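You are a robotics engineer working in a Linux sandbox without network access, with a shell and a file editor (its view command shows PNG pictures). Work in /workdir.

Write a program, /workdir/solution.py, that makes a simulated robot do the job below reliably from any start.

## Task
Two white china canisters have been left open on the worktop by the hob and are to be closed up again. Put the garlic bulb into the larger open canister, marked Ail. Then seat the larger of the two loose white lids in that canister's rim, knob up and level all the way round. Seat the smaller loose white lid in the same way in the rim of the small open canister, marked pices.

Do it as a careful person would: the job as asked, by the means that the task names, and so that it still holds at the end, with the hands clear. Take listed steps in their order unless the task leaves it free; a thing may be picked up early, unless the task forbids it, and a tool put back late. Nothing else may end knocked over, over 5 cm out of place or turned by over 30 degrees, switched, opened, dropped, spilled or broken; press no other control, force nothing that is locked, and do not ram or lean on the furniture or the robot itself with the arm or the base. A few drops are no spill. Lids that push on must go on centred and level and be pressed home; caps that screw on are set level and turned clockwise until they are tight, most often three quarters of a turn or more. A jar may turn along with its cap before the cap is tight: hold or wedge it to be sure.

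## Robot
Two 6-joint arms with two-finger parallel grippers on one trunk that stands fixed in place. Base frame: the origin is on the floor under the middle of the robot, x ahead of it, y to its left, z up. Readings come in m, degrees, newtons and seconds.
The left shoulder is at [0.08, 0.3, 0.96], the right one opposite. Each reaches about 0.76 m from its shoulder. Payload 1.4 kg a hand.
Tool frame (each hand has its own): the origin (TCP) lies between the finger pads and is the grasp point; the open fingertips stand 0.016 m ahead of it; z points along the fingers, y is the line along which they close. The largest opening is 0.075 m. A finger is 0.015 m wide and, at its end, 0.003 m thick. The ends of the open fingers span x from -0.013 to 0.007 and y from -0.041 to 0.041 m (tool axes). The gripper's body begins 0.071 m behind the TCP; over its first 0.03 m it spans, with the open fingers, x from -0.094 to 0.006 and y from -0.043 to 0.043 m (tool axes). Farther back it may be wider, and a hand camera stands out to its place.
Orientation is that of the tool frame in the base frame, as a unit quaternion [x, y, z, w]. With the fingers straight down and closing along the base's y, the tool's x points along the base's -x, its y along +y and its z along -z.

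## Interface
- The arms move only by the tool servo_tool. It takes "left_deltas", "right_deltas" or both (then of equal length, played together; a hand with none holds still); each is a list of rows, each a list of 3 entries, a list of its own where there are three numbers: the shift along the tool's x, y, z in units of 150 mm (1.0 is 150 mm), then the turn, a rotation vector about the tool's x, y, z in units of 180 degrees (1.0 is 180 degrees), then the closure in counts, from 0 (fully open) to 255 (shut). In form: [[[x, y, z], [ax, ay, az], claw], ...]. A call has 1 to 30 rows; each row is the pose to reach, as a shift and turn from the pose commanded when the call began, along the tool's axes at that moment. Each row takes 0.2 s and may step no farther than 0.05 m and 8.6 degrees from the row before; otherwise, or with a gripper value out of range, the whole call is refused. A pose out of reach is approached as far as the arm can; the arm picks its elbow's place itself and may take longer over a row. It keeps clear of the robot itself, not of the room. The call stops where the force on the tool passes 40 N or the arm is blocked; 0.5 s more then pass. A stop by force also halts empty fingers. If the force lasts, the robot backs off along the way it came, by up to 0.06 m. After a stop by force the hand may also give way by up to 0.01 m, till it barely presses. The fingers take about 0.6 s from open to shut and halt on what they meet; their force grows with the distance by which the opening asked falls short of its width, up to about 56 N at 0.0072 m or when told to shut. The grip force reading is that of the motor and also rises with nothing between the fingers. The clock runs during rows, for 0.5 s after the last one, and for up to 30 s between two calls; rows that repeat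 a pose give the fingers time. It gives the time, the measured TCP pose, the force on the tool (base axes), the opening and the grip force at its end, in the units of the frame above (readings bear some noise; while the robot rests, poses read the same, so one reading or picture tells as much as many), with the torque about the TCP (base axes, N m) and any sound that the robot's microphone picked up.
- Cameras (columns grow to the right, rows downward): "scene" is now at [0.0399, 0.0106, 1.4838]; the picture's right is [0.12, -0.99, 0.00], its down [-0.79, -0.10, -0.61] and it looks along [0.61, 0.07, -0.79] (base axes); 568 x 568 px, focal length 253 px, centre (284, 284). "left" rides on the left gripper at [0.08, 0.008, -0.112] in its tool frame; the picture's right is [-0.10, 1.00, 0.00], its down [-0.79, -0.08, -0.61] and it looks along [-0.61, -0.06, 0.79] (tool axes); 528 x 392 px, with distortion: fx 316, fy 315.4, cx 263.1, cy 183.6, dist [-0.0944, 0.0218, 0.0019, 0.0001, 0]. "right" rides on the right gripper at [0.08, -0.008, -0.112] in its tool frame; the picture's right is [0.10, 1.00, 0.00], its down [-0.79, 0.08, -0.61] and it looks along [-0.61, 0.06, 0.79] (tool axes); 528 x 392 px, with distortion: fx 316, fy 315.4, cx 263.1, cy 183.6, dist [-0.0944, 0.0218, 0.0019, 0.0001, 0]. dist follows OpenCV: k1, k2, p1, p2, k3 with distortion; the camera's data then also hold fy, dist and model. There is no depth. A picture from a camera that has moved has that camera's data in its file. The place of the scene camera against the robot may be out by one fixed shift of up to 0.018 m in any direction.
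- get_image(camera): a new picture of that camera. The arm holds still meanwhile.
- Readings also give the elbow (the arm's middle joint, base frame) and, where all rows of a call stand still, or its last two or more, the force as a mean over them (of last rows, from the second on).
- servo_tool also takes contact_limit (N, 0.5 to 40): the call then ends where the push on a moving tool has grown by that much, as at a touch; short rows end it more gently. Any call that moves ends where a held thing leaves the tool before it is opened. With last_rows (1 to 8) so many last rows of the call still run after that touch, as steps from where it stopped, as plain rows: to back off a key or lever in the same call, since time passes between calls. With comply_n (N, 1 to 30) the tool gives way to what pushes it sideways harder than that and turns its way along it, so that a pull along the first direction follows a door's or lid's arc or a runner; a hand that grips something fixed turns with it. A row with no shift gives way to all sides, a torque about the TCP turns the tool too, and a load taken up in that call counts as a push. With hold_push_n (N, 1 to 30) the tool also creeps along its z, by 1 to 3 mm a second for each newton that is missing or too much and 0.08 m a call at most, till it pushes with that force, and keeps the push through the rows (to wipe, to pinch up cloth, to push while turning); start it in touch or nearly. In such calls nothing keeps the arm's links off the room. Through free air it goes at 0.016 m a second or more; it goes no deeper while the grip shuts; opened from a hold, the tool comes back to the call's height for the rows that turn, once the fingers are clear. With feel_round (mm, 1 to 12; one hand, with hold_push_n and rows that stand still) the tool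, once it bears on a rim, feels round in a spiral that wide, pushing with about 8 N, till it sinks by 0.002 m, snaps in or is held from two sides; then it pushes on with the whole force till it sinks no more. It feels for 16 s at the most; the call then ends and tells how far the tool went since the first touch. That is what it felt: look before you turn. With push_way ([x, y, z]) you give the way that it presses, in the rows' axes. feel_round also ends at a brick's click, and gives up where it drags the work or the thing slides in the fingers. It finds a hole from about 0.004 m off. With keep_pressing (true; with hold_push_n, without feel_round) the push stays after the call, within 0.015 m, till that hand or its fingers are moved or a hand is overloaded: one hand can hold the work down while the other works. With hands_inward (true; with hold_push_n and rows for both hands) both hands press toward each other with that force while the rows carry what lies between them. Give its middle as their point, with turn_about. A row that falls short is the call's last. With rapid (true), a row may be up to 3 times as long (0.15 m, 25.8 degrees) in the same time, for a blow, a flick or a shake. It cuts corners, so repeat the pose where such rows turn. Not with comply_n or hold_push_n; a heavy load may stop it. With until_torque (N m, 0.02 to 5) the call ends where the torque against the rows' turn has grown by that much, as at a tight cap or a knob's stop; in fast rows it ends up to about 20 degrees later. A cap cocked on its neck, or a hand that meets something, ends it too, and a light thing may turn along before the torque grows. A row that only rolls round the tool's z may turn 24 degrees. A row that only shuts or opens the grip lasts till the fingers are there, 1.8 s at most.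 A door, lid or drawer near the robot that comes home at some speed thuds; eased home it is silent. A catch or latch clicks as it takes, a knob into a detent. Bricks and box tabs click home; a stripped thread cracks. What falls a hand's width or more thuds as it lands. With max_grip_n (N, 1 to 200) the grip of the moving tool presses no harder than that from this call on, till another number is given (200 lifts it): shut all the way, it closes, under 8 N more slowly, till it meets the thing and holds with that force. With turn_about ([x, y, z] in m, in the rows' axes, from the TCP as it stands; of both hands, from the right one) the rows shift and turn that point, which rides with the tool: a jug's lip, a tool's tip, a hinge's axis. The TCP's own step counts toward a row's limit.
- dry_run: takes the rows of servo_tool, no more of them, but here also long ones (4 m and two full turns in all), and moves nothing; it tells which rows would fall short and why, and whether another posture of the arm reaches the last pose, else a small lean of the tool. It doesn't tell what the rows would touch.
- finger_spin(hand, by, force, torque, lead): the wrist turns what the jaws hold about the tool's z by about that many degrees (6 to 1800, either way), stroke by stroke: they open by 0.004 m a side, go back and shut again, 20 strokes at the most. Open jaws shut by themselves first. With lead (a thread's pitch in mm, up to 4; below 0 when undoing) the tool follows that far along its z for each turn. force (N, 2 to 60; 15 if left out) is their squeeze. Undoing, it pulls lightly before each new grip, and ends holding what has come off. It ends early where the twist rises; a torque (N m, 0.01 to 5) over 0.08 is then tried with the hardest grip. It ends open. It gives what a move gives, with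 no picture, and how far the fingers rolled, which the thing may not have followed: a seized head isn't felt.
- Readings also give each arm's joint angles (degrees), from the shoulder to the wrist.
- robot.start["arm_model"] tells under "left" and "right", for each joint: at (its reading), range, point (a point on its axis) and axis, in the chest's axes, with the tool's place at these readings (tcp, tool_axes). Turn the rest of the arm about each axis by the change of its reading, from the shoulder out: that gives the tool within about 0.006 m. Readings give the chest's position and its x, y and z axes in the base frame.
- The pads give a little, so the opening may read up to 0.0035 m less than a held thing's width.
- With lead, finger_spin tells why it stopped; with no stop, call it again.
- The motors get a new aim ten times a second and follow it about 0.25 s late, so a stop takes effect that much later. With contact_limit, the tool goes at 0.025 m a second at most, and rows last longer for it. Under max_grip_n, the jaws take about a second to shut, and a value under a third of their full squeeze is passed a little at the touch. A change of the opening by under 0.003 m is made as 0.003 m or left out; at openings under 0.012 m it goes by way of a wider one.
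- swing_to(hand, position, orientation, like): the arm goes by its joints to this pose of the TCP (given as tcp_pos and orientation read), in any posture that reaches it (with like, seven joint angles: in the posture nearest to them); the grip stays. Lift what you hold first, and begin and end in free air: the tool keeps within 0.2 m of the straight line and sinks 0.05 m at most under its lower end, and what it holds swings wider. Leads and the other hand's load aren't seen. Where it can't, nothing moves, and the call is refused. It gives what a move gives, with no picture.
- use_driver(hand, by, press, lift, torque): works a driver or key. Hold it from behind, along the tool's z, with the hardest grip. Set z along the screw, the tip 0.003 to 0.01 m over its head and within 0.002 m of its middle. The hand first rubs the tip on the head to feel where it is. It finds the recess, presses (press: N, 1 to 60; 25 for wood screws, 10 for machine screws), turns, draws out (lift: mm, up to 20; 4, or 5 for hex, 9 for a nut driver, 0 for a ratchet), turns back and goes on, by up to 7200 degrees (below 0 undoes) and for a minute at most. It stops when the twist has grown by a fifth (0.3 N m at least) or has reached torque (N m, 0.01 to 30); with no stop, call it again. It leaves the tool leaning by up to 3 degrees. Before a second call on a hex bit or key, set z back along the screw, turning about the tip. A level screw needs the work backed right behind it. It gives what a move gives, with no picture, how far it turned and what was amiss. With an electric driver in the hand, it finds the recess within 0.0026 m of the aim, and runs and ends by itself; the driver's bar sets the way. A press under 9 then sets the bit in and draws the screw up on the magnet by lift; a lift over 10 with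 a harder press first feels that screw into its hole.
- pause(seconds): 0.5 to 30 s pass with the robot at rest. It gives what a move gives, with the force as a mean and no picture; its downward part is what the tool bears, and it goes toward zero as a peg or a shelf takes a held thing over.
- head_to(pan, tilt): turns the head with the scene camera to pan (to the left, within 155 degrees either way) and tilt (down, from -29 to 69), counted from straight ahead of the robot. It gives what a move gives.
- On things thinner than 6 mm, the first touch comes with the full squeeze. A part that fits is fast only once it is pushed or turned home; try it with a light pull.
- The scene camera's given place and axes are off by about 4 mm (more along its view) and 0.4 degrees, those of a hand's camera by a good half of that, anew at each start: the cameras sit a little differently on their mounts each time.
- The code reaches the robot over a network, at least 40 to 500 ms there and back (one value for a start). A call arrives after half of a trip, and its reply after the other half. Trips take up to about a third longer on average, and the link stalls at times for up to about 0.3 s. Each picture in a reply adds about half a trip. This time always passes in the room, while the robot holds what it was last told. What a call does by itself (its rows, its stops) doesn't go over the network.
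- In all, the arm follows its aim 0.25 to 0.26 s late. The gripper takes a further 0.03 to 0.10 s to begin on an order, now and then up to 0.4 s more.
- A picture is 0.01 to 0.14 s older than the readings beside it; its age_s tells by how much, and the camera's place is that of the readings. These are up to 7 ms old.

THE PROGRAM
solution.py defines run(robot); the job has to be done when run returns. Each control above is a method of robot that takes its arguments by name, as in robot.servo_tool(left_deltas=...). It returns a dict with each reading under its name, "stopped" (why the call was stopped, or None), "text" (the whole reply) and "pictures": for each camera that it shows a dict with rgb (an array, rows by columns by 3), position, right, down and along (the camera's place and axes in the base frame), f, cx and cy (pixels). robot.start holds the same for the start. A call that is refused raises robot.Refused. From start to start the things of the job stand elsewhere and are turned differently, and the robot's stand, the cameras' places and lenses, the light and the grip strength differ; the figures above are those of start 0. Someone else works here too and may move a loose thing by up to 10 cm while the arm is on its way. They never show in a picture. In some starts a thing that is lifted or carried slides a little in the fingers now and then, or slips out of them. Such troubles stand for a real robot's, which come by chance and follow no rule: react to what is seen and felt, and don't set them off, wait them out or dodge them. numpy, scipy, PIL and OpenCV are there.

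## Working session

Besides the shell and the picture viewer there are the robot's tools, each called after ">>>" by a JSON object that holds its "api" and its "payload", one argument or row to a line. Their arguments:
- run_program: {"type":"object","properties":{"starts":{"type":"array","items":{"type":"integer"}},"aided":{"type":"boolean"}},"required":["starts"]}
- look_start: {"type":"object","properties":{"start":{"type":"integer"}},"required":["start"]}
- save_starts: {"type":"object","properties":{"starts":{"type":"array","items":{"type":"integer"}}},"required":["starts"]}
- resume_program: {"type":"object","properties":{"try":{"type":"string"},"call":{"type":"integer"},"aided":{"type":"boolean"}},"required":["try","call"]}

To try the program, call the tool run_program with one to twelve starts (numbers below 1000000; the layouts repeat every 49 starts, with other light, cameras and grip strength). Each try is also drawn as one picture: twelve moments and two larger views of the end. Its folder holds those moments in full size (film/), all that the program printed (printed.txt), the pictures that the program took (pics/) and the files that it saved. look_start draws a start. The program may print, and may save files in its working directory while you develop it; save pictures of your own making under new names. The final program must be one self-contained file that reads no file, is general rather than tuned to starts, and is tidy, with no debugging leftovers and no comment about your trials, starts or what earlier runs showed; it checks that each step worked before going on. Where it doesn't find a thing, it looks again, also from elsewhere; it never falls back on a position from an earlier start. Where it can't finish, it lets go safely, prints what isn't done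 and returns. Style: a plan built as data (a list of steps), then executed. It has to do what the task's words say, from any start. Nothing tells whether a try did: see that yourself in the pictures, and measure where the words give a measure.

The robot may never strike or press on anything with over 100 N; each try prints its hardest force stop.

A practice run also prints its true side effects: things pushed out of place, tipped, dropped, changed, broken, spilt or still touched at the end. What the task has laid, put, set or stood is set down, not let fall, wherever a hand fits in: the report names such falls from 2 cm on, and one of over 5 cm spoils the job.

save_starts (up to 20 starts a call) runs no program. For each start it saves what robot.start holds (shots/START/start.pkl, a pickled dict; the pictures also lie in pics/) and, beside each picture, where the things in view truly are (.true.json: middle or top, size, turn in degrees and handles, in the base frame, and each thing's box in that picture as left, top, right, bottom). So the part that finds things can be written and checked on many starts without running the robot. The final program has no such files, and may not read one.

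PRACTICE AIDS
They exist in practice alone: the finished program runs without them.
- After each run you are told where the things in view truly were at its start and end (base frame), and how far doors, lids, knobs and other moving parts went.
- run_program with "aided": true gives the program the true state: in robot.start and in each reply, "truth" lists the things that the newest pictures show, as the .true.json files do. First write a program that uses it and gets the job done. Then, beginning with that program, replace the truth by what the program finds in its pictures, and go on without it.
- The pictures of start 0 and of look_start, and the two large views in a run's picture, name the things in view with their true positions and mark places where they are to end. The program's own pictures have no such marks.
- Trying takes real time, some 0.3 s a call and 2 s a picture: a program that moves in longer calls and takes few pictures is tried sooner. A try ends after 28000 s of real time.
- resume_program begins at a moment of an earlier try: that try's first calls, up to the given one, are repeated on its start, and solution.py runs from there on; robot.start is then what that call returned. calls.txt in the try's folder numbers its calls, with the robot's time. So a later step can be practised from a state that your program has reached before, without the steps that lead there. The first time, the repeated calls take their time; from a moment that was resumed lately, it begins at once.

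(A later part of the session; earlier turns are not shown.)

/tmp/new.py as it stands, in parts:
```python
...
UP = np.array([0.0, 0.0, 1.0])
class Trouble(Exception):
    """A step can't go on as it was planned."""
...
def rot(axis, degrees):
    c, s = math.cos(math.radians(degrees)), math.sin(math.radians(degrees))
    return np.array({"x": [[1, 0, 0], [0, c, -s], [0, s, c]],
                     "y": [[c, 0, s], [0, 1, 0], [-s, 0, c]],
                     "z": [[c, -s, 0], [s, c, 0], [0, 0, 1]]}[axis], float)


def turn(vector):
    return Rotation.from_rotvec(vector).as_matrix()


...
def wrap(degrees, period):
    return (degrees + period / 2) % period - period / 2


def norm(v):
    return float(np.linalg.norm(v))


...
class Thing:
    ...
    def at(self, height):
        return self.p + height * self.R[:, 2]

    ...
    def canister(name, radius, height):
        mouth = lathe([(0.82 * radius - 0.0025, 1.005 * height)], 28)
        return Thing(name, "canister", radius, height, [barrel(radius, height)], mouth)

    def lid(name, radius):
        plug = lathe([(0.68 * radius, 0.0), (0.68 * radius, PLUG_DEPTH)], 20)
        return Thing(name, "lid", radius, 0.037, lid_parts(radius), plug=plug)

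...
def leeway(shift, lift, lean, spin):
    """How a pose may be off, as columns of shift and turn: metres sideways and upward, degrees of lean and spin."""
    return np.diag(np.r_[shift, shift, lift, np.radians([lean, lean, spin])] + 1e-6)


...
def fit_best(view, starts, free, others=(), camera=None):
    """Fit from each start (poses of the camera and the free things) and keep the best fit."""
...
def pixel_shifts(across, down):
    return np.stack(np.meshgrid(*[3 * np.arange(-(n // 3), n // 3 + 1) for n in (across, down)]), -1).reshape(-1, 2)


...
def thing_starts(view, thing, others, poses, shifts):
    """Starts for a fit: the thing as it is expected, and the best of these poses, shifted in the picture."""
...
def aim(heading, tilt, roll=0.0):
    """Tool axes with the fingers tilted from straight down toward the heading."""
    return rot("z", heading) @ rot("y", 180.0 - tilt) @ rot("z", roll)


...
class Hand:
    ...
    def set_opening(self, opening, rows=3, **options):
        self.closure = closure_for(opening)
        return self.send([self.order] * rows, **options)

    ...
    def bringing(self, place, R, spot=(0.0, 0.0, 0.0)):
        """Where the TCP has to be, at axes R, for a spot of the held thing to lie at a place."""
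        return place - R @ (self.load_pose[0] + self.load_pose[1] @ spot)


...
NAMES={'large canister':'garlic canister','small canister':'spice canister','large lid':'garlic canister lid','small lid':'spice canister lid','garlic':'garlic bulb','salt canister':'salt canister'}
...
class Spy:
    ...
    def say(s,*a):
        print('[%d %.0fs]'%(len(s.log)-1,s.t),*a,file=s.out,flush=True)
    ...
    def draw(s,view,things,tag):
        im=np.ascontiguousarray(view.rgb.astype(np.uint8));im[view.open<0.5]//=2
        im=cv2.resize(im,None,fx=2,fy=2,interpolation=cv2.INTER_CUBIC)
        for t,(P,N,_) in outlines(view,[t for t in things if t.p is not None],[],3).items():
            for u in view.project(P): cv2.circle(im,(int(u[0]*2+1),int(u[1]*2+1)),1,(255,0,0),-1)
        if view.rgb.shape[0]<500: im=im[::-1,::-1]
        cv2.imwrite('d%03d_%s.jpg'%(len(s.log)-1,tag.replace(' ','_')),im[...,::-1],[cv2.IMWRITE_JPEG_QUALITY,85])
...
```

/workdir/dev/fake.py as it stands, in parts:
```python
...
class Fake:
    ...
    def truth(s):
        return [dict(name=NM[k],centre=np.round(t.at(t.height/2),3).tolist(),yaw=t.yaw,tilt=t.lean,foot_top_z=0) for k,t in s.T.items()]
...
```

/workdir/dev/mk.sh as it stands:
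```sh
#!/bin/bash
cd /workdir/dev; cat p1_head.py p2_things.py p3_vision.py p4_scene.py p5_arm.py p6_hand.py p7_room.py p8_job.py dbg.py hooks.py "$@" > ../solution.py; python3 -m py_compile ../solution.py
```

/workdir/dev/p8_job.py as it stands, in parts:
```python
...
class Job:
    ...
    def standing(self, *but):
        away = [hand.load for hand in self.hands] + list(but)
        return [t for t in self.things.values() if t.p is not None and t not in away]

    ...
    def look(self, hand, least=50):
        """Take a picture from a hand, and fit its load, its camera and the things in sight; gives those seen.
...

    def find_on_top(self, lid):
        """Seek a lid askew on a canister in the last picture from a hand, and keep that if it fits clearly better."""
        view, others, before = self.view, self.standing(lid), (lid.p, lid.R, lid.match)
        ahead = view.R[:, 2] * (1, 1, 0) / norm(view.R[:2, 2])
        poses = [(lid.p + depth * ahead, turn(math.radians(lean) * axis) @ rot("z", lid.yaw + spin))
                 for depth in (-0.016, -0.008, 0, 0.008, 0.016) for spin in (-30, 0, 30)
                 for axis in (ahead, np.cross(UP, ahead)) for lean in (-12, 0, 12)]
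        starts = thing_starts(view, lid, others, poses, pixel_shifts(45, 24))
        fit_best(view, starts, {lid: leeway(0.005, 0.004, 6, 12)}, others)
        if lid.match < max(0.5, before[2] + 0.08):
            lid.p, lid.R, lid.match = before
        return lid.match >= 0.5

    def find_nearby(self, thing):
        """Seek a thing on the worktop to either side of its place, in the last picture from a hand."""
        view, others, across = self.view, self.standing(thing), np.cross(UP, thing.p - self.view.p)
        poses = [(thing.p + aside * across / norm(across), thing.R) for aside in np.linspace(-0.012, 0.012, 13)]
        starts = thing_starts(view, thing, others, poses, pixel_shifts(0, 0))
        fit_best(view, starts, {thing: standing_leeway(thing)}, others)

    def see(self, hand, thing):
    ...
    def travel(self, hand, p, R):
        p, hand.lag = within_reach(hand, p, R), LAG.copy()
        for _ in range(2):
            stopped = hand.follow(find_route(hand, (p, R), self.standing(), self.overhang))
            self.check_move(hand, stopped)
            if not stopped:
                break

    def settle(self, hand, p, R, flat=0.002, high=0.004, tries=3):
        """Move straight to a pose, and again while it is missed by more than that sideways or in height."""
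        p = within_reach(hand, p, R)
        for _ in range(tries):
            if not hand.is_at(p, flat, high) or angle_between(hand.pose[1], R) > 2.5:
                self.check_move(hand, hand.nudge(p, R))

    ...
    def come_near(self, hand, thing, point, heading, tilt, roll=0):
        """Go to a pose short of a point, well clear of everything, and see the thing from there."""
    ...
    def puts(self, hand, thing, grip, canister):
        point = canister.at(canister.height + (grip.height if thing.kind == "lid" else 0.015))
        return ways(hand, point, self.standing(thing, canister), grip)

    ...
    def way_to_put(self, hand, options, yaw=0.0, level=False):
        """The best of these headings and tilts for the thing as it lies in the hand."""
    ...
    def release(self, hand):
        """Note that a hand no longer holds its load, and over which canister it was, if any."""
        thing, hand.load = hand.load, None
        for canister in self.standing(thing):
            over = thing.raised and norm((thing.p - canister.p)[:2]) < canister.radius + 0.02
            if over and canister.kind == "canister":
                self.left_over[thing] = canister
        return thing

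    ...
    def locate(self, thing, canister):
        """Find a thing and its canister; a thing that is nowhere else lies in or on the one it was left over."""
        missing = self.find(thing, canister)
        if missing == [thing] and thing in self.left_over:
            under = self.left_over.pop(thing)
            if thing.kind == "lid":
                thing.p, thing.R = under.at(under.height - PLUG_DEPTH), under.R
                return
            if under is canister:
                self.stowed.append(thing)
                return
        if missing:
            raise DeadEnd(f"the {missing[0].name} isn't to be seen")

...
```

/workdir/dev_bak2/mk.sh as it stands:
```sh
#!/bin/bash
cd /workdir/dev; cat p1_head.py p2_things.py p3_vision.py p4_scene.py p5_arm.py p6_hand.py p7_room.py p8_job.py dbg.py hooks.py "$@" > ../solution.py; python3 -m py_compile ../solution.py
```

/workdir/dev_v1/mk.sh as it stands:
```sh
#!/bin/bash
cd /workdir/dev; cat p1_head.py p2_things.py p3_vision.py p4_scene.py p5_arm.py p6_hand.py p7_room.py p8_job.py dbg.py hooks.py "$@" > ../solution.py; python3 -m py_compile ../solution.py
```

>>> {"api": "run_program", "payload": {
  "starts": [1026],
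  "aided": false
}}

```text
start 1026: the program ran to its end; ended at 426 s after 147 calls; force stops 0; side effects: none; picture: runs/048_start1026/film.png
truly, at the start (base frame, m): garlic bulb middle [0.789, 0.084, 0.926], turned 37.0 degrees; garlic canister middle [0.577, -0.189, 0.955], turned -134.0 degrees; garlic canister lid middle [0.536, -0.014, 0.918], turned -131.0 degrees; spice canister lid middle [0.672, 0.217, 0.918], turned 119.0 degrees; spice canister middle [0.711, -0.021, 0.944], turned 149.0 degrees; dishwasher start button middle [0.512, -0.327, 0.771], slid to -0.0 (shut 0.0, open 0.002); dishwasher program dial middle [0.503, -0.047, 0.777], turned to 0.0 degrees (shut 0.0, open 240.0); dishwasher power button middle [0.512, 0.013, 0.771], slid to -0.0 (shut 0.0, open 0.002); salt canister middle [0.73, -0.327, 0.955], turned -180.0 degrees; salt canister lid middle [0.73, -0.327, 1.022], turned -180.0 degrees
truly, at the end (base frame, m): garlic canister middle [0.577, -0.189, 0.955], turned -134.0 degrees; garlic canister lid middle [0.576, -0.188, 1.022], turned -133.0 degrees; spice canister lid middle [0.713, -0.023, 1.0], turned 57.0 degrees; spice canister middle [0.711, -0.021, 0.944], turned 149.0 degrees; dishwasher start button middle [0.512, -0.327, 0.771], slid to -0.0 (shut 0.0, open 0.002)
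truly, parts that move: dishwasher start button slides from 0 (shut) to 2 (open) mm: -0 at the start, -0 to -0 on the way, -0 at the end; dishwasher program dial turns from 0 (shut) to 240 (open) degrees: 0 at the start, 0 to 0 on the way, 0 at the end; dishwasher power button slides from 0 (shut) to 2 (open) mm: -0 at the start, -0 to -0 on the way, -0 at the end
put the garlic into the large canister: the garlic slipped out of the left hand
seat the small lid on the small canister: the small lid slipped out of the left hand
seat the small lid on the small canister: the small lid slipped out of the left hand
```

```bash
cd /workdir && for f in dev/xl.py dev/x6.py dev/x5.py dev/x4.py dev/x3.py; do echo "## $f"; cat $f | cut -c1-240 | head -24; done; cat dev/r.sh dev/t.sh dev/v.sh | cut -c1-240; grep -n -A12 "slipped" runs/048_start1026/dbg.txt | cut -c1-200 | grep -v send | head -50
```

```text
## dev/xl.py
def jpath(side,A,B,step=0.03):
    q0=solve_arm(side,*A)[0];q1=solve_arm(side,*B)[0]
    for n in range(1,80):
        P=[arm_pose(side,q0+(q1-q0)*(0.5-0.5*math.cos(math.pi*i/n))) for i in range(n+1)]
        if all(norm(a[0]-b[0])<step*1.4 and angle_between(a[1],b[1])<7.5 for a,b in zip(P,P[1:])): break
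    return P[1:]
def jgo(h,*poses):
    A=h.order;P=[]
    for B in poses:
        B=h.as_read(*B);q,_,sp=solve_arm(h.side,*B)
        if sp<0.001 or q[3]>86: G.say('UNREACHABLE',q,sp)
        P+=jpath(h.side,A,B);A=B
    r=h.send(P+P[-1:]);h.carry_along()
    G.say('jgo',h.side,r,'err',(h.read[0]-h.order[0])*1000,'%.1f deg'%angle_between(h.read[1],h.order[1]),'spare %.3f'%sp)
def home(side): 
    p=np.array([0.33,0.36*SIDE[side],1.10]);return p,aim(bearing(side,p),35)
def setup(robot):
    global G
    G=robot=Spy(robot);H={s:Hand(robot,s) for s in SIDE};T=make_things()
    for h in H.values():
        p,R=h.order;P=h.line_to(np.array([p[0]-0.03,p[1],0.99]),aim(0,5));P+=jpath(h.side,P[-1],home(h.side));h.send(P)
    survey(T);return robot,H,T
def survey(T):
    v=View(G.get_image(camera='scene')['pictures']['scene']);f=find_standing(v,list(T.values()),[])
## dev/x6.py

_cn=Job.come_near
def cn(self,hand,thing,point,heading,tilt,roll=0):
    _cn(self,hand,thing,point,heading,tilt,roll)
    if hand.load is not None:
        R=hand.pose[1];s=(R@hand.mount[1]).T@(thing.at(.6*thing.height)-hand.pose[0]-R@hand.mount[0])
        G.say('VIEW',hand.side,thing.name,'h %.0f t %.0f'%(heading,tilt),'can depth %.0f'%(1000*depth_in(self.worktop,[thing.p])[0]),(hand.pose[0]-point)@rot('z',heading)*100,'h %.0f t %.0f'%(math.degrees(math.atan2(R[1,2],R[0,2])),tilt_of(
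Job.come_near=cn
_fr=find_route
def find_route(h,goal,things,pe,*a):
    path=_fr(h,goal,things,pe,*a)
    if h.load is not None: G.say('ROUTE',' '.join('%.0f'%(1000*d) for d in depth_in(pe.__self__.worktop,[p for p,_ in path])))
    return path
## dev/x5.py

class Done(BaseException): pass
_cm=Job.check_move
def cm(j,h,s):
    held=h.load
    try: _cm(j,h,s)
    except Trouble:
        G.say('SLIP at tcp',h.pose[0]*1000,'last pose truth',G.tr(held.name) if held else '');raise Done()
    if held is not None: G.say('CARRY',h.side,h.pose[0]*1000,'op %.1f'%(h.opening*1000),'past edge',j.past_edge(h,[h.pose]))
Job.check_move=cm
_fr=find_route
def find_route(h,goal,things,pe,*a):
    path=_fr(h,goal,things,pe,*a)
    if h.load is not None: G.say('ROUTE',' '.join('%.0f,%.0f,%.0f%s'%(*(1000*p),'!'*int(e)) for (p,_),e in zip(path,pe(h,path))))
    return path
_run2=run
def run(robot):
    try: _run2(robot)
    except Done: pass
## dev/x4.py

_so=Hand.set_opening
def so(h,op,rows=3,**k):
    if 'max_grip_n' in k:
        v=h.picture();G.draw(v,[],'pre');G.say('PRE tcp z %.1f'%(h.pose[0][2]*1000-900),G.tr('garlic'))
    r=_so(h,op,rows,**k)
    if 'max_grip_n' in k:
        G.say('POST op %.1f tcp z %.1f'%(h.opening*1000,h.pose[0][2]*1000-900),G.tr('garlic'))
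    return r
Hand.set_opening=so
_bo=Job.back_off
def bo(j,h,*a,**k):
    if h.load is not None:
        v=h.picture();G.draw(v,[],'post');G.say('POST2 op %.1f tcp z %.1f'%(h.opening*1000,h.pose[0][2]*1000-900),G.tr('garlic'))
    return _bo(j,h,*a,**k)
Job.back_off=bo
class Done(BaseException): pass
_sd=Job.set_down
def sd(j,h,*a):
    t=h.load;_sd(j,h,*a)
    if t.kind=='bulb': raise Done()
Job.set_down=sd
_run2=run
def run(robot):
## dev/x3.py
def _run(robot):
    j=Job(robot);j.raise_hands();j.survey()
    h=j.hands[0];j.look_out(h);g=j.things['garlic']
    for roll,tilt in ((0,66),(45,84),(25,72)):
        R=aim(-40,tilt,roll);p=g.p-.075*rot('z',-40)[:,0]+.075*UP
        j.travel(h,p,R);j.look(h);j.settle(h,p,R);j.look(h)
        for z in (.062,.056,.05,.045,.04,.035,.03,.025,.02):
            p[2]=.9+z;j.press(h,p,R);j.look(h)
            fl=room([h.pose],hand_balls(h,.075),[])[0][0]
            G.say('EXP',roll,tilt,'z %.0f'%(z*1000),'tcp %.1f'%(h.pose[0][2]*1000-900),'tilt %.1f'%tilt_of(h.pose[1]),'cam %.1f'%(j.view.p[2]*1000-900),'floor %.1f'%(fl*1000),'read z %.1f'%(h.read[0][2]*1000-900),h.force)
            if fl>0 and h.pose[0][2]-p[2]>.012: break
        j.back_off(h,.06)
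#!/bin/bash
# summary of runs: r.sh PREFIX
for d in /workdir/runs/$1*; do python3 - $d <<'P'
import sys,re
d=sys.argv[1];L=open(d+'/dbg.txt').read().split('\n');out=[];last=None
for l in L:
    l=re.sub(r' +',' ',l).replace('[ ','[')
    if 'REL' in l: last=re.sub(r'.*REL est ','',re.sub(r' can \[.*','',l))
    elif 'PLAN' in l or 'TROUBLE' in l:
        if last: out.append('      '+last);last=None
        m=re.sub(r' off axis.*?(None|\(array.*)',lambda m:'' if m.group(1)=='None' else ' STAGE',l.replace('PLAN ','').replace(' off bearing',' ob'))
        if not out or m.split('] ',1)[1]!=out[-1].split('] ',1)[-1]: out.append(m[:130])
if last: out.append('      '+last)
print('==',d.split('/')[-1]);print('\n'.join(out))
P
done
#!/bin/bash
# context of each trouble: t.sh RUN [lines before]
for d in /workdir/runs/$1*; do echo "== $(basename $d)"; grep -v "send" $d/dbg.txt | sed -E 's/ +/ /g; s/\[ /[/g; s/ z \[[^]]*\]//; s/ can \[.*//; s/twist \[[^]]*\] //' | grep -B${2:-4} TROUBLE | cut -c1-${W:-190}; done
#!/bin/bash
# brief view of a run: v.sh RUNDIR [from] [to] ; S=1 shows sends
awk -v a=${2:-0} -v b=${3:-9999} '{n=substr($1,2)+0} n>=a&&n<=b' /workdir/runs/$1*/dbg.txt | { if [ -z "$S" ]; then grep -v "send.* err" ; else cat; fi; } | sed -E 's/ +/ /g; s/\[ /[/g; s/ z \[[^]]*\]//; s/ can \[.*//; s/twist \[[^]]*\] //'
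46:[28 116s] TROUBLE the garlic slipped out of the left hand
52-[32 126s] survey lc(572,-181,46)0.00 sc(704,-12,56)0.00 ll(530,-6,49)0.00 sl(663,224,29)0.00 gg(583,167,-0)0.00 sc(724,-318,-0)0.00
53-[32 126s] PLAN garlic cost 5.8 left grip 2/0 way [-14.3  53. ] off bearing -0 off axis -14 None
56-[34 135s] look left sc:0.90/0.44 ll:0.94/0.43 sl:0.91/0.79 gg:0.80/1.00 sc:0.87/0.44 shift [-4.8 10.3  1.9] twist [1.1 0.2 2.5] tilt 52 s180 
--
153:[95 291s] TROUBLE the small lid slipped out of the left hand
159-[99 300s] survey lc(573,-180,46)0.00 sc(705,-12,58)0.00 sl(659,225,27)0.00 sc(725,-317,0)0.00
160-[99 300s] PLAN small lid cost 14.1 left grip 2/0 way [28.9 59. ] off bearing 36 off axis 2 None
163-[101 313s] look left sl:0.83/1.00 shift [-8.6 12.9  3.1] twist [1.5 1.7 2.5] tilt 51 s43 
--
180:[112 334s] TROUBLE the small lid slipped out of the left hand
186-[116 343s] survey lc(573,-180,46)0.00 sc(705,-12,58)0.00 sl(643,152,1)0.00 sc(725,-317,0)0.00
187-[116 343s] PLAN small lid cost 13.6 left grip 2/0 way [ 3.8 59. ] off bearing 18 off axis 3 None
190-[118 356s] look left sc:0.72/0.68 sl:0.96/1.00 shift [-6.5  9.7  2.4] twist [0.5 0.9 2.7] tilt 53 s76 
```

```bash
cd /workdir && python3 - <<'E'
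p='dev/p8_job.py';s=open(p).read()
old=s[s.index('    def find_on_top(self, lid):'):s.index('    def find_nearby(self, thing):')]
new='''    def find_on_top(self, lid):
        """Seek a lid askew on a canister in the last picture from a hand, and keep that if it fits clearly better."""
        view, others, before = self.view, self.standing(lid), (lid.p, lid.R, lid.match)
        ahead = view.R[:, 2] * (1, 1, 0) / norm(view.R[:2, 2])
        poses = [(lid.p + depth * ahead, turn(math.radians(lean) * axis) @ rot("z", lid.yaw + spin))
                 for depth in (-0.016, -0.008, 0, 0.008, 0.016) for spin in (-30, 0, 30)
                 for axis in (ahead, np.cross(UP, ahead)) for lean in (-12, 0, 12)]
        starts = thing_starts(view, lid, others, poses, pixel_shifts(45, 24))
        under = self.left_over.get(lid)
        if under is not None and before[2] < 0.7:
            steps = under.radius * np.linspace(-0.9, 0.9, 11)
            poses = [(under.at(under.height - 0.002) + (x, y, 0), rot("z", yaw)) for x in steps for y in steps
                     for yaw in range(0, 90, 22) if math.hypot(x, y) < under.radius]
            starts += thing_starts(view, lid, others, poses, pixel_shifts(12, 9))[1:]
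        fit_best(view, starts, {lid: leeway(0.005, 0.004, 6, 12)}, others)
        if lid.match < max(0.5, before[2] + 0.08):
            lid.p, lid.R, lid.match = before
        return lid.match >= 0.5

'''
s=s.replace(old,new)
s=s.replace("< canister.radius + 0.02\n","< canister.radius + thing.radius\n")
s=s.replace("under = self.left_over.pop(thing)\n","under = self.left_over[thing]\n")
open(p,'w').write(s)
E
diff dev/p8_job.py dev_bak3/p8_job.py | head -40
cat > dev/x7.py <<'E'

# practice only: lay each lid askew once, then let the program put it right
import random
_lo=Job.lay_on;_done=set()
def lo(j,h,lid,can):
    if lid.name in _done: return _lo(j,h,lid,can)
    _done.add(lid.name);rng=random.Random(int(can.p[0]*1e5)+len(_done))
    way=j.way_to_put(h,j.puts(h,lid,h.grip,can),can.yaw)
    j.come_near(h,can,can.at(can.height+.045),*way);R=aim(way[0]+rng.uniform(-12,12),way[1])
    off=rot('z',rng.uniform(0,360))[:,0]*can.radius*rng.uniform(.3,.7)
    j.travel(h,h.bringing(can.at(can.height+.04),R),R);j.look(h)
    j.settle(h,h.bringing(can.at(can.height+.012)+off,R),R)
    h.set_opening(.048);j.release(h).p=None;G.say('TEST askew',off*1000)
    raise Trouble('test: askew')
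Job.lay_on=lo
_ft=Job.find_on_top
def ft(j,lid):
    import time;t=time.process_time();b=lid.match;r=_ft(j,lid);c=j.things[lid.name.replace('lid','canister')]
    x,y=G.truth[NAMES[lid.name]],G.truth[NAMES[c.name]]
    G.say('ONTOP %s %.2f->%.2f'%(lid.name,b,lid.match),(lid.at(.0185)-c.at(c.height+.0125))*1000,'lean %.0f dyaw %.0f'%(lid.lean,wrap(lid.yaw-c.yaw,90)),'TRUE',(np.array(x['centre'])-y['centre']-(0,0,c.height/2+.0125))*1000,'lean %d dyaw %d'%(x['tilt'],wrap(x['yaw']-y['yaw'],90)),'cpu %.1f'%(time.process_time()-t))
    G.draw(j.view,list(j.things.values()),'top')
    pickle.dump((j.view.rgb.astype(np.uint8),{k:v for k,v in j.view.__dict__.items() if k in('p','R','f','c','k','open')},{k:(t.p,t.R,t.kind) for k,t in j.things.items()},lid.name,x,y),open('top%03d.pkl'%(len(G.log)-1),'wb'))
    return r
Job.find_on_top=ft
PLAN=PLAN[1:]
E
dev/mk.sh x7.py
```

```text
154,159d153
<         under = self.left_over.get(lid)
<         if under is not None and before[2] < 0.7:
<             steps = under.radius * np.linspace(-0.9, 0.9, 11)
<             poses = [(under.at(under.height - 0.002) + (x, y, 0), rot("z", yaw)) for x in steps for y in steps
<                      for yaw in range(0, 90, 22) if math.hypot(x, y) < under.radius]
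<             starts += thing_starts(view, lid, others, poses, pixel_shifts(12, 9))[1:]
418c412
<             over = thing.raised and norm((thing.p - canister.p)[:2]) < canister.radius + thing.radius
---
>             over = thing.raised and norm((thing.p - canister.p)[:2]) < canister.radius + 0.02
466c460
<             under = self.left_over[thing]
---
>             under = self.left_over.pop(thing)
```

>>> {"api": "run_program", "payload": {
  "starts": [1100,1104,1108,1112,1116,1124],
  "aided": true
}}

```text
start 1100: the program ran to its end; ended at 343 s after 146 calls; force stops 0; side effects: none; picture: runs/049_start1100/film.png
truly, at the start (base frame, m): garlic bulb middle [0.658, 0.402, 0.926], turned -120.0 degrees; garlic canister middle [0.588, -0.172, 0.955], turned 8.0 degrees; garlic canister lid middle [0.461, -0.013, 0.918], turned 167.0 degrees; spice canister lid middle [0.364, 0.11, 0.918], turned 66.0 degrees; spice canister middle [0.595, 0.146, 0.944], turned 95.0 degrees; dishwasher program dial middle [0.459, -0.102, 0.777], turned to 0.0 degrees (shut 0.0, open 240.0); dishwasher start button middle [0.664, -0.294, 0.771], slid to -0.0 (shut 0.0, open 0.002)
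truly, at the end (base frame, m): garlic bulb middle [0.658, 0.402, 0.926], turned -120.0 degrees; garlic canister middle [0.588, -0.172, 0.955], turned 8.0 degrees; garlic canister lid middle [0.588, -0.173, 1.022], turned -173.0 degrees; spice canister lid middle [0.593, 0.147, 1.0], turned 99.0 degrees; spice canister middle [0.595, 0.146, 0.944], turned 96.0 degrees
truly, parts that move: dishwasher program dial turns from 0 (shut) to 240 (open) degrees: 0 at the start, 0 to 0 on the way, 0 at the end; dishwasher start button slides from 0 (shut) to 2 (open) mm: -0 at the start, -0 to -0 on the way, -0 at the end; dishwasher power button slides from 0 (shut) to 2 (open) mm: -0 at the start, -0 to -0 on the way, -0 at the end
seat the large lid on the large canister: the right hand doesn't see the large lid where it was
seat the large lid on the large canister: test: askew
seat the small lid on the small canister: test: askew

start 1104: the program ran to its end; ended at 639 s after 281 calls; force stops 0; side effects: none; picture: runs/049_start1104/film.png
truly, at the start (base frame, m): garlic bulb middle [0.542, 0.315, 0.926], turned -122.0 degrees; garlic canister middle [0.528, -0.122, 0.955], turned 144.0 degrees; garlic canister lid middle [0.448, -0.009, 0.918], turned 48.0 degrees; spice canister lid middle [0.391, 0.186, 0.918], turned 175.0 degrees; spice canister middle [0.619, 0.046, 0.944], turned 158.0 degrees; dishwasher program dial middle [0.459, -0.102, 0.777], turned to 0.0 degrees (shut 0.0, open 240.0); dishwasher power button middle [0.423, -0.053, 0.771], slid to -0.0 (shut 0.0, open 0.002); dishwasher start button middle [0.664, -0.294, 0.771], slid to -0.0 (shut 0.0, open 0.002); salt canister middle [0.77, -0.091, 0.955], turned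 -135.0 degrees; salt canister lid middle [0.77, -0.091, 1.022], turned -135.0 degrees
truly, at the end (base frame, m): garlic bulb middle [0.542, 0.315, 0.926], turned -122.0 degrees; garlic canister middle [0.527, -0.122, 0.955], turned 144.0 degrees; garlic canister lid middle [0.525, -0.124, 1.022], turned 54.0 degrees; spice canister lid middle [0.603, 0.052, 1.005], turned 156.0 degrees; spice canister middle [0.619, 0.046, 0.944], turned 158.0 degrees
truly, parts that move: dishwasher program dial turns from 0 (shut) to 240 (open) degrees: 0 at the start, 0 to 0 on the way, 0 at the end; dishwasher power button slides from 0 (shut) to 2 (open) mm: -0 at the start, -0 to -0 on the way, -0 at the end; dishwasher start button slides from 0 (shut) to 2 (open) mm: -0 at the start, -0 to -0 on the way, -0 at the end
seat the large lid on the large canister: test: askew
seat the small lid on the small canister: test: askew
seat the small lid on the small canister: the left hand doesn't see the small lid where it was
seat the small lid on the small canister: the left hand doesn't see the small lid where it was
seat the small lid on the small canister: the left hand doesn't see the small lid where it was
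seat the small lid on the small canister: the left hand doesn't see the small lid where it was
seat the small lid on the small canister: the left hand doesn't see the small lid where it was
seat the small lid on the small canister: the left hand doesn't see the small lid where it was
seat the small lid on the small canister: the left hand doesn't see the small lid where it was
seat the small lid on the small canister: the left hand doesn't see the small lid where it was
Not done: seat the small lid on the small canister

start 1108: the program ran to its end; ended at 330 s after 147 calls; force stops 0; side effects: none; picture: runs/049_start1108/film.png
truly, at the start (base frame, m): garlic bulb middle [0.552, 0.269, 0.926], turned 90.0 degrees; garlic canister middle [0.621, -0.154, 0.955], turned -78.0 degrees; garlic canister lid middle [0.533, -0.038, 0.918], turned -45.0 degrees; spice canister lid middle [0.467, 0.047, 0.918], turned -21.0 degrees; spice canister middle [0.585, 0.099, 0.944], turned -3.0 degrees; dishwasher program dial middle [0.459, -0.102, 0.777], turned to 0.0 degrees (shut 0.0, open 240.0); dishwasher power button middle [0.423, -0.053, 0.771], slid to -0.0 (shut 0.0, open 0.002); dishwasher start button middle [0.664, -0.294, 0.771], slid to -0.0 (shut 0.0, open 0.002)
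truly, at the end (base frame, m): garlic bulb middle [0.552, 0.269, 0.926], turned 90.0 degrees; garlic canister middle [0.621, -0.154, 0.955], turned -77.0 degrees; garlic canister lid middle [0.621, -0.153, 1.022], turned -77.0 degrees; spice canister lid middle [0.584, 0.097, 1.0], turned -8.0 degrees; spice canister middle [0.585, 0.099, 0.944], turned -2.0 degrees
truly, parts that move: dishwasher program dial turns from 0 (shut) to 240 (open) degrees: 0 at the start, 0 to 0 on the way, 0 at the end; dishwasher power button slides from 0 (shut) to 2 (open) mm: -0 at the start, -0 to -0 on the way, -0 at the end; dishwasher start button slides from 0 (shut) to 2 (open) mm: -0 at the start, -0 to -0 on the way, -0 at the end
seat the large lid on the large canister: the right hand doesn't see the large lid where it was
seat the large lid on the large canister: test: askew
seat the small lid on the small canister: test: askew

start 1112: the program ran to its end; ended at 539 s after 235 calls; force stops 0; side effects: none; picture: runs/049_start1112/film.png
truly, at the start (base frame, m): garlic bulb middle [0.758, 0.056, 0.926], turned 88.0 degrees; garlic canister middle [0.6, -0.193, 0.955], turned -104.0 degrees; garlic canister lid middle [0.475, -0.003, 0.918], turned 23.0 degrees; spice canister lid middle [0.387, 0.156, 0.918], turned 66.0 degrees; spice canister middle [0.625, -0.007, 0.944], turned -143.0 degrees; dishwasher start button middle [0.362, -0.377, 0.771], slid to -0.0 (shut 0.0, open 0.002); dishwasher program dial middle [0.353, -0.097, 0.777], turned to 0.0 degrees (shut 0.0, open 240.0); salt canister middle [0.629, -0.35, 0.955], turned -180.0 degrees; salt canister lid middle [0.629, -0.35, 1.022], turned -180.0 degrees
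truly, at the end (base frame, m): garlic bulb middle [0.758, 0.056, 0.926], turned 88.0 degrees; garlic canister middle [0.6, -0.193, 0.955], turned -104.0 degrees; garlic canister lid middle [0.596, -0.193, 1.022], turned -14.0 degrees; spice canister lid middle [0.627, 0.008, 1.006], turned 43.0 degrees; spice canister middle [0.625, -0.007, 0.944], turned -143.0 degrees; salt canister lid middle [0.629, -0.35, 1.022], turned -180.0 degrees; dishwasher program dial middle [0.353, -0.097, 0.777], turned to 0.0 degrees (shut 0.0, open 240.0); salt canister middle [0.629, -0.35, 0.955], turned -180.0 degrees
truly, parts that move: dishwasher start button slides from 0 (shut) to 2 (open) mm: -0 at the start, -0 to -0 on the way, -0 at the end; dishwasher program dial turns from 0 (shut) to 240 (open) degrees: 0 at the start, 0 to 0 on the way, 0 at the end
seat the large lid on the large canister: test: askew
seat the large lid on the large canister: the right hand doesn't see the large canister where it was
seat the small lid on the small canister: test: askew
seat the small lid on the small canister: the right hand doesn't see the small lid where it was
seat the small lid on the small canister: the right hand doesn't see the small lid where it was
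seat the small lid on the small canister: the right hand doesn't see the small lid where it was
seat the small lid on the small canister: the right hand doesn't see the small lid where it was
seat the small lid on the small canister: the right hand doesn't see the small lid where it was
seat the small lid on the small canister: the right hand doesn't see the small lid where it was
seat the small lid on the small canister: the right hand doesn't see the small lid where it was
seat the small lid on the small canister: no hand can bring the small lid to the small canister
Not done: seat the small lid on the small canister

start 1116: the program ran to its end; ended at 313 s after 153 calls; force stops 0; side effects: none; picture: runs/049_start1116/film.png
truly, at the start (base frame, m): garlic bulb middle [0.486, 0.289, 0.926], turned 36.0 degrees; garlic canister middle [0.556, -0.083, 0.955], turned 120.0 degrees; garlic canister lid middle [0.443, 0.018, 0.918], turned -45.0 degrees; spice canister lid middle [0.372, 0.089, 0.918], turned -135.0 degrees; spice canister middle [0.586, 0.163, 0.944], turned -131.0 degrees; dishwasher program dial middle [0.459, -0.031, 0.777], turned to 0.0 degrees (shut 0.0, open 240.0); dishwasher start button middle [0.664, -0.223, 0.771], slid to -0.0 (shut 0.0, open 0.002); salt canister middle [0.747, -0.102, 0.955], turned -135.0 degrees; salt canister lid middle [0.747, -0.102, 1.022], turned -135.0 degrees
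truly, at the end (base frame, m): garlic bulb middle [0.486, 0.289, 0.926], turned 36.0 degrees; garlic canister middle [0.557, -0.083, 0.955], turned 120.0 degrees; garlic canister lid middle [0.556, -0.083, 1.022], turned -65.0 degrees; spice canister lid middle [0.59, 0.164, 1.002], turned -141.0 degrees; spice canister middle [0.586, 0.163, 0.944], turned -132.0 degrees
truly, parts that move: dishwasher program dial turns from 0 (shut) to 240 (open) degrees: 0 at the start, 0 to 0 on the way, 0 at the end; dishwasher start button slides from 0 (shut) to 2 (open) mm: -0 at the start, -0 to -0 on the way, -0 at the end; dishwasher power button slides from 0 (shut) to 2 (open) mm: -0 at the start, -0 to -0 on the way, -0 at the end
seat the large lid on the large canister: test: askew
seat the small lid on the small canister: test: askew
seat the small lid on the small canister: the left hand doesn't see the small lid where it was
seat the small lid on the small canister: the left hand doesn't see the small lid where it was
seat the small lid on the small canister: the left hand doesn't see the small lid where it was
seat the small lid on the small canister: the left hand doesn't see the small lid where it was
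seat the small lid on the small canister: the left hand doesn't see the small lid where it was
seat the small lid on the small canister: the left hand doesn't see the small lid where it was
seat the small lid on the small canister: the left hand doesn't see the small lid where it was
seat the small lid on the small canister: the left hand doesn't see the small lid where it was
Not done: seat the small lid on the small canister

start 1124: the program ran to its end; ended at 374 s after 175 calls; force stops 0; side effects: none; picture: runs/049_start1124/film.png
truly, at the start (base frame, m): garlic bulb middle [0.789, 0.084, 0.926], turned 37.0 degrees; garlic canister middle [0.577, -0.189, 0.955], turned -134.0 degrees; garlic canister lid middle [0.536, -0.014, 0.918], turned -131.0 degrees; spice canister lid middle [0.672, 0.217, 0.918], turned 119.0 degrees; spice canister middle [0.711, -0.021, 0.944], turned 149.0 degrees; dishwasher start button middle [0.512, -0.327, 0.771], slid to -0.0 (shut 0.0, open 0.002); dishwasher program dial middle [0.503, -0.047, 0.777], turned to 0.0 degrees (shut 0.0, open 240.0); dishwasher power button middle [0.512, 0.013, 0.771], slid to -0.0 (shut 0.0, open 0.002); salt canister middle [0.73, -0.327, 0.955], turned -180.0 degrees; salt canister lid middle [0.73, -0.327, 1.022], turned -180.0 degrees
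truly, at the end (base frame, m): garlic bulb middle [0.789, 0.084, 0.926], turned 37.0 degrees; garlic canister middle [0.576, -0.19, 0.955], turned -133.0 degrees; garlic canister lid middle [0.576, -0.19, 1.022], turned -133.0 degrees; spice canister lid middle [0.707, -0.019, 1.0], turned 154.0 degrees; spice canister middle [0.711, -0.021, 0.944], turned 150.0 degrees
truly, parts that move: dishwasher start button slides from 0 (shut) to 2 (open) mm: -0 at the start, -0 to -0 on the way, -0 at the end; dishwasher program dial turns from 0 (shut) to 240 (open) degrees: 0 at the start, 0 to 0 on the way, 0 at the end; dishwasher power button slides from 0 (shut) to 2 (open) mm: -0 at the start, -0 to -0 on the way, -0 at the end
seat the large lid on the large canister: test: askew
seat the small lid on the small canister: test: askew
seat the small lid on the small canister: the small lid isn't seated true
```

```bash
cd /workdir && for d in runs/049_*; do echo "== $d"; grep -E "TEST|ONTOP|TROUBLE|PLAN" $d/dbg.txt | sed -E 's/ +/ /g; s/\[ /[/g; s/ grip .*//' | cut -c1-170; done
```

```text
== runs/049_start1100
[9 30s] PLAN large lid cost 0.6 right
[11 35s] TROUBLE the right hand doesn't see the large lid where it was
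[15 45s] PLAN large lid cost 0.6 right
[32 78s] TEST askew [3. -27.2 0. ]
[32 78s] TROUBLE test: askew
[48 111s] PLAN large lid cost 0.1 right
[50 116s] ONTOP large lid 0.01->0.94 [-1.5 -22.8 4.8] lean 12 dyaw -7 TRUE [0. -23. 3.5] lean 12 dyaw -6 cpu 1.9
[79 179s] PLAN small lid cost 0.3 left
[95 213s] TEST askew [18.8 -12.3 0. ]
[95 213s] TROUBLE test: askew
[112 253s] PLAN small lid cost 0.2 left
[114 258s] ONTOP small lid 0.32->0.97 [10.8 -4.2 4.6] lean 21 dyaw 11 TRUE [10. -5. 4.5] lean 22 dyaw 10 cpu 2.7
[119 273s] ONTOP small lid 0.52->0.91 [8.3 -2.9 3.4] lean 13 dyaw 27 TRUE [7. -3. 3.5] lean 13 dyaw 28 cpu 2.1
== runs/049_start1104
[9 31s] PLAN large lid cost 0.3 right
[25 67s] TEST askew [26.3 8.6 0. ]
[25 67s] TROUBLE test: askew
[41 106s] PLAN large lid cost 0.1 right
[72 164s] PLAN small lid cost 0.9 left
[90 209s] TEST askew [-20.5 7.4 0. ]
[90 209s] TROUBLE test: askew
[106 242s] PLAN small lid cost 1.1 left
[108 247s] ONTOP small lid 0.72->0.84 [-12.6 4.7 2.8] lean 3 dyaw 24 TRUE [-16. 6. 4.5] lean 22 dyaw -2 cpu 0.6
[110 252s] ONTOP small lid 0.78->0.92 [-8. 2.3 2. ] lean 5 dyaw 30 TRUE [-16. 6. 4.5] lean 22 dyaw -2 cpu 0.6
[113 258s] ONTOP small lid 0.24->0.24 [-7.6 1.7 2. ] lean 5 dyaw 30 TRUE [-16. 6. 4.5] lean 22 dyaw -2 cpu 2.2
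[113 258s] TROUBLE the left hand doesn't see the small lid where it was
[129 292s] PLAN small lid cost 1.1 left
[131 298s] ONTOP small lid 0.67->0.88 [-7.5 2.1 2. ] lean 3 dyaw 33 TRUE [-16. 6. 4.5] lean 22 dyaw -2 cpu 2.2
[136 308s] ONTOP small lid 0.28->0.51 [-3.7 -7.5 4.7] lean 12 dyaw 0 TRUE [-16. 6. 4.5] lean 22 dyaw -2 cpu 2.6
[138 313s] ONTOP small lid 0.45->0.57 [-8.1 4.9 2.4] lean 12 dyaw 4 TRUE [-16. 6. 4.5] lean 22 dyaw -2 cpu 2.8
[140 319s] ONTOP small lid 0.46->0.46 [-7.9 4.3 2.4] lean 12 dyaw 3 TRUE [-16. 6. 4.5] lean 22 dyaw -2 cpu 2.2
[140 319s] TROUBLE the left hand doesn't see the small lid where it was
[156 355s] PLAN small lid cost 1.1 left
[158 361s] ONTOP small lid 0.68->0.92 [-12.1 4.4 2.7] lean 3 dyaw 26 TRUE [-16. 6. 4.5] lean 22 dyaw -2 cpu 1.8
[160 366s] ONTOP small lid 0.80->0.91 [-8.8 2.7 2. ] lean 4 dyaw 33 TRUE [-16. 6. 4.5] lean 22 dyaw -2 cpu 0.6
[163 372s] ONTOP small lid 0.25->0.25 [-8.2 2.1 2. ] lean 4 dyaw 33 TRUE [-16. 6. 4.5] lean 22 dyaw -2 cpu 2.2
[163 372s] TROUBLE the left hand doesn't see the small lid where it was
[179 407s] PLAN small lid cost 1.1 left
[181 412s] ONTOP small lid 0.67->0.93 [-7.4 2.1 1.7] lean 3 dyaw 30 TRUE [-16. 6. 4.5] lean 22 dyaw -2 cpu 2.0
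[186 423s] ONTOP small lid 0.29->0.29 [-7.5 1.8 1.8] lean 4 dyaw 32 TRUE [-16. 6. 4.5] lean 22 dyaw -2 cpu 2.3
[186 423s] TROUBLE the left hand doesn't see the small lid where it was
[202 458s] PLAN small lid cost 1.1 left
[204 463s] ONTOP small lid 0.81->0.96 [-7.3 2. 1.5] lean 3 dyaw 31 TRUE [-16. 6. 4.5] lean 22 dyaw -2 cpu 0.5
[209 473s] ONTOP small lid 0.25->0.25 [-7.5 1.8 1.7] lean 4 dyaw 32 TRUE [-16. 6. 4.5] lean 22 dyaw -2 cpu 1.9
[209 473s] TROUBLE the left hand doesn't see the small lid where it was
[225 508s] PLAN small lid cost 1.1 left
[227 514s] ONTOP small lid 0.67->0.94 [-7.1 2. 1.5] lean 3 dyaw 33 TRUE [-16. 6. 4.5] lean 22 dyaw -2 cpu 2.4
[232 526s] ONTOP small lid 0.29->0.29 [-7.4 1.6 1.6] lean 4 dyaw 33 TRUE [-16. 6. 4.5] lean 22 dyaw -2 cpu 1.8
[232 526s] TROUBLE the left hand doesn't see the small lid where it was
[248 560s] PLAN small lid cost 1.1 left
[250 565s] ONTOP small lid 0.67->0.91 [-5.6 1. 1.7] lean 3 dyaw 33 TRUE [-16. 6. 4.5] lean 22 dyaw -2 cpu 1.9
[255 576s] ONTOP small lid 0.26->0.26 [-6.9 1.2 1.6] lean 5 dyaw 33 TRUE [-16. 6. 4.5] lean 22 dyaw -2 cpu 2.5
[255 576s] TROUBLE the left hand doesn't see the small lid where it was
[271 612s] PLAN small lid cost 1.1 left
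[273 617s] ONTOP small lid 0.77->0.89 [-6.6 1.7 1.7] lean 3 dyaw 33 TRUE [-16. 6. 4.5] lean 22 dyaw -2 cpu 0.4
[278 626s] ONTOP small lid 0.25->0.25 [-7.2 1.6 1.8] lean 4 dyaw 34 TRUE [-16. 6. 4.5] lean 22 dyaw -2 cpu 2.5
[278 626s] TROUBLE the left hand doesn't see the small lid where it was
== runs/049_start1108
[9 31s] PLAN large lid cost 0.8 right
[11 36s] TROUBLE the right hand doesn't see the large lid where it was
[15 46s] PLAN large lid cost 1.1 right
[33 90s] TEST askew [4.4 -18.1 0. ]
[33 90s] TROUBLE test: askew
[49 130s] PLAN large lid cost 0.6 right
[51 135s] ONTOP large lid 0.47->0.62 [-17.5 -18.5 4.2] lean 8 dyaw -11 TRUE [3. -16. 2.5] lean 10 dyaw 4 cpu 1.7
[53 140s] ONTOP large lid 0.47->0.95 [2.3 -15.9 1.9] lean 10 dyaw 7 TRUE [3. -16. 2.5] lean 10 dyaw 4 cpu 1.9
[85 202s] PLAN small lid cost 0.3 left
[102 237s] TEST askew [-8.8 10.7 0. ]
[102 237s] TROUBLE test: askew
[118 272s] PLAN small lid cost 0.3 left
[120 278s] ONTOP small lid 0.58->0.91 [-0.9 3.6 0.6] lean 9 dyaw 8 TRUE [-4. 5. 2.5] lean 13 dyaw 8 cpu 1.8
[127 290s] ONTOP small lid 0.83->0.83 [-2.3 4.2 2.6] lean 12 dyaw 7 TRUE [-4. 5. 2.5] lean 13 dyaw 8 cpu 0.5
== runs/049_start1112
[9 31s] PLAN large lid cost 0.4 right
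[26 65s] TEST askew [12.7 12.8 0. ]
[26 65s] TROUBLE test: askew
[42 105s] PLAN large lid cost 0.2 right
[55 142s] TROUBLE the right hand doesn't see the large canister where it was
[78 187s] PLAN small lid cost 1.2 right
[97 225s] TEST askew [1.2 24. 0. ]
[97 225s] TROUBLE test: askew
[115 267s] PLAN small lid cost 1.1 right
[117 273s] ONTOP small lid 0.28->0.28 [-0.1 0.7 -0. ] lean 0 dyaw 0 TRUE [2. 15. 5.5] lean 16 dyaw 6 cpu 1.2
[117 273s] TROUBLE the right hand doesn't see the small lid where it was
[133 307s] PLAN small lid cost 1.1 right
[135 314s] ONTOP small lid 0.28->0.28 [-0.2 0.8 -0. ] lean 0 dyaw 0 TRUE [2. 15. 5.5] lean 16 dyaw 6 cpu 1.3
[135 314s] TROUBLE the right hand doesn't see the small lid where it was
[151 350s] PLAN small lid cost 1.1 right
[153 356s] ONTOP small lid 0.21->0.21 [-0.4 0.7 -0. ] lean 0 dyaw 0 TRUE [2. 15. 5.5] lean 16 dyaw 6 cpu 1.8
[153 356s] TROUBLE the right hand doesn't see the small lid where it was
[169 392s] PLAN small lid cost 1.1 right
[171 398s] ONTOP small lid 0.28->0.28 [-0.1 0.7 -0. ] lean 0 dyaw 0 TRUE [2. 15. 5.5] lean 16 dyaw 6 cpu 1.2
[171 398s] TROUBLE the right hand doesn't see the small lid where it was
[187 432s] PLAN small lid cost 1.1 right
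[189 438s] ONTOP small lid 0.29->0.29 [0.1 0.8 -0. ] lean 0 dyaw 0 TRUE [2. 15. 5.5] lean 16 dyaw 6 cpu 1.4
[189 438s] TROUBLE the right hand doesn't see the small lid where it was
[205 472s] PLAN small lid cost 1.1 right
[207 478s] ONTOP small lid 0.27->0.27 [-0.1 0.8 -0. ] lean 0 dyaw 0 TRUE [2. 15. 5.5] lean 16 dyaw 6 cpu 0.9
[207 478s] TROUBLE the right hand doesn't see the small lid where it was
[223 512s] PLAN small lid cost 1.1 right
[225 518s] ONTOP small lid 0.32->0.32 [-0.1 0.7 -0. ] lean 0 dyaw 0 TRUE [2. 15. 5.5] lean 16 dyaw 6 cpu 1.5
[225 518s] TROUBLE the right hand doesn't see the small lid where it was
[235 538s] TROUBLE no hand can bring the small lid to the small canister
== runs/049_start1116
[9 29s] PLAN large lid cost 0.3 right
[27 64s] TEST askew [13.4 -15.3 0. ]
[27 64s] TROUBLE test: askew
[43 102s] PLAN large lid cost 0.3 right
[45 107s] ONTOP large lid 0.53->0.88 [17.8 -8.6 0.4] lean 9 dyaw -44 TRUE [7. -16. 2.5] lean 10 dyaw -8 cpu 2.1
[47 114s] ONTOP large lid 0.79->0.79 [18.6 -8.4 0.1] lean 8 dyaw -44 TRUE [7. -16. 2.5] lean 10 dyaw -8 cpu 0.4
[52 121s] ONTOP large lid 0.74->0.74 [13.9 -11.6 2.9] lean 8 dyaw 42 TRUE [8. -16. 3.5] lean 7 dyaw -8 cpu 0.5
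[56 125s] ONTOP large lid 0.61->0.61 [9. -12.6 2.9] lean 11 dyaw 41 TRUE [8. -16. 2.5] lean 9 dyaw -8 cpu 1.9
[60 132s] ONTOP large lid 0.64->0.87 [9. -15.3 5. ] lean 4 dyaw 3 TRUE [8. -17. 4.5] lean 3 dyaw -8 cpu 1.5
[81 168s] PLAN small lid cost 0.1 left
[98 200s] TEST askew [22. 8.4 0. ]
[98 200s] TROUBLE test: askew
[102 213s] PLAN small lid cost 0.6 left
[104 218s] TROUBLE the left hand doesn't see the small lid where it was
[112 232s] PLAN small lid cost 0.3 left
[114 237s] TROUBLE the left hand doesn't see the small lid where it was
[118 243s] PLAN small lid cost 0.5 left
[120 248s] TROUBLE the left hand doesn't see the small lid where it was
[124 254s] PLAN small lid cost 0.8 left
[126 260s] TROUBLE the left hand doesn't see the small lid where it was
[130 267s] PLAN small lid cost 0.8 left
[132 272s] TROUBLE the left hand doesn't see the small lid where it was
[136 279s] PLAN small lid cost 0.3 left
[138 284s] TROUBLE the left hand doesn't see the small lid where it was
[142 290s] PLAN small lid cost 0.5 left
[144 295s] TROUBLE the left hand doesn't see the small lid where it was
[148 301s] PLAN small lid cost 0.5 left
[150 306s] TROUBLE the left hand doesn't see the small lid where it was
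== runs/049_start1124
[9 30s] PLAN large lid cost 0.3 right
[26 67s] TEST askew [-30.9 16.9 0. ]
[26 67s] TROUBLE test: askew
[42 98s] PLAN large lid cost 0.1 right
[44 103s] ONTOP large lid 0.28->0.96 [-33.4 17.1 4.3] lean 1 dyaw -12 TRUE [-34. 16. 5.5] lean 0 dyaw -12 cpu 2.3
[69 145s] PLAN small lid cost 14.3 left
[87 192s] TEST askew [-3.2 16. 0. ]
[87 192s] TROUBLE test: askew
[103 230s] PLAN small lid cost 8.1 right
[105 236s] ONTOP small lid 0.39->0.75 [-1.3 4.6 -0.1] lean 15 dyaw -1 TRUE [-1. 6. 1.5] lean 15 dyaw -6 cpu 1.5
[107 241s] ONTOP small lid 0.72->0.72 [0.3 5.4 1. ] lean 15 dyaw -2 TRUE [-1. 6. 1.5] lean 15 dyaw -6 cpu 0.4
[111 246s] ONTOP small lid 0.42->0.52 [-10.7 0.3 -2.7] lean 13 dyaw -27 TRUE [-2. 8. 4.5] lean 4 dyaw -7 cpu 2.1
[115 253s] ONTOP small lid 0.62->0.62 [-8.7 3.2 -1.7] lean 14 dyaw -26 TRUE [-2. 6. 2.5] lean 9 dyaw -7 cpu 1.9
[119 259s] ONTOP small lid 0.58->0.58 [-8.4 4.3 0.4] lean 10 dyaw -26 TRUE [-2. 8. 4.5] lean 4 dyaw -7 cpu 1.4
[123 264s] ONTOP small lid 0.63->0.63 [-7. 4.3 0.1] lean 13 dyaw -30 TRUE [-1. 6. 3.5] lean 8 dyaw -6 cpu 1.4
[142 293s] ONTOP small lid 0.33->0.77 [6.1 -4.2 0.4] lean 11 dyaw -12 TRUE [5. -4. 2.5] lean 11 dyaw -5 cpu 1.7
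[144 298s] TROUBLE the small lid isn't seated true
[148 311s] PLAN small lid cost 9.1 right
[152 320s] ONTOP small lid 0.81->0.81 [4.8 -3.9 1.3] lean 11 dyaw -10 TRUE [5. -4. 2.5] lean 11 dyaw -5 cpu 0.5
[155 325s] ONTOP small lid 0.79->0.79 [6.7 -4.3 3. ] lean 11 dyaw -9 TRUE [5. -4. 2.5] lean 11 dyaw -5 cpu 0.5
[172 365s] ONTOP small lid 0.77->0.77 [-1.8 2.4 -0.4] lean 0 dyaw 1 TRUE [-4. 2. -0.5] lean 0 dyaw 4 cpu 0.3
```

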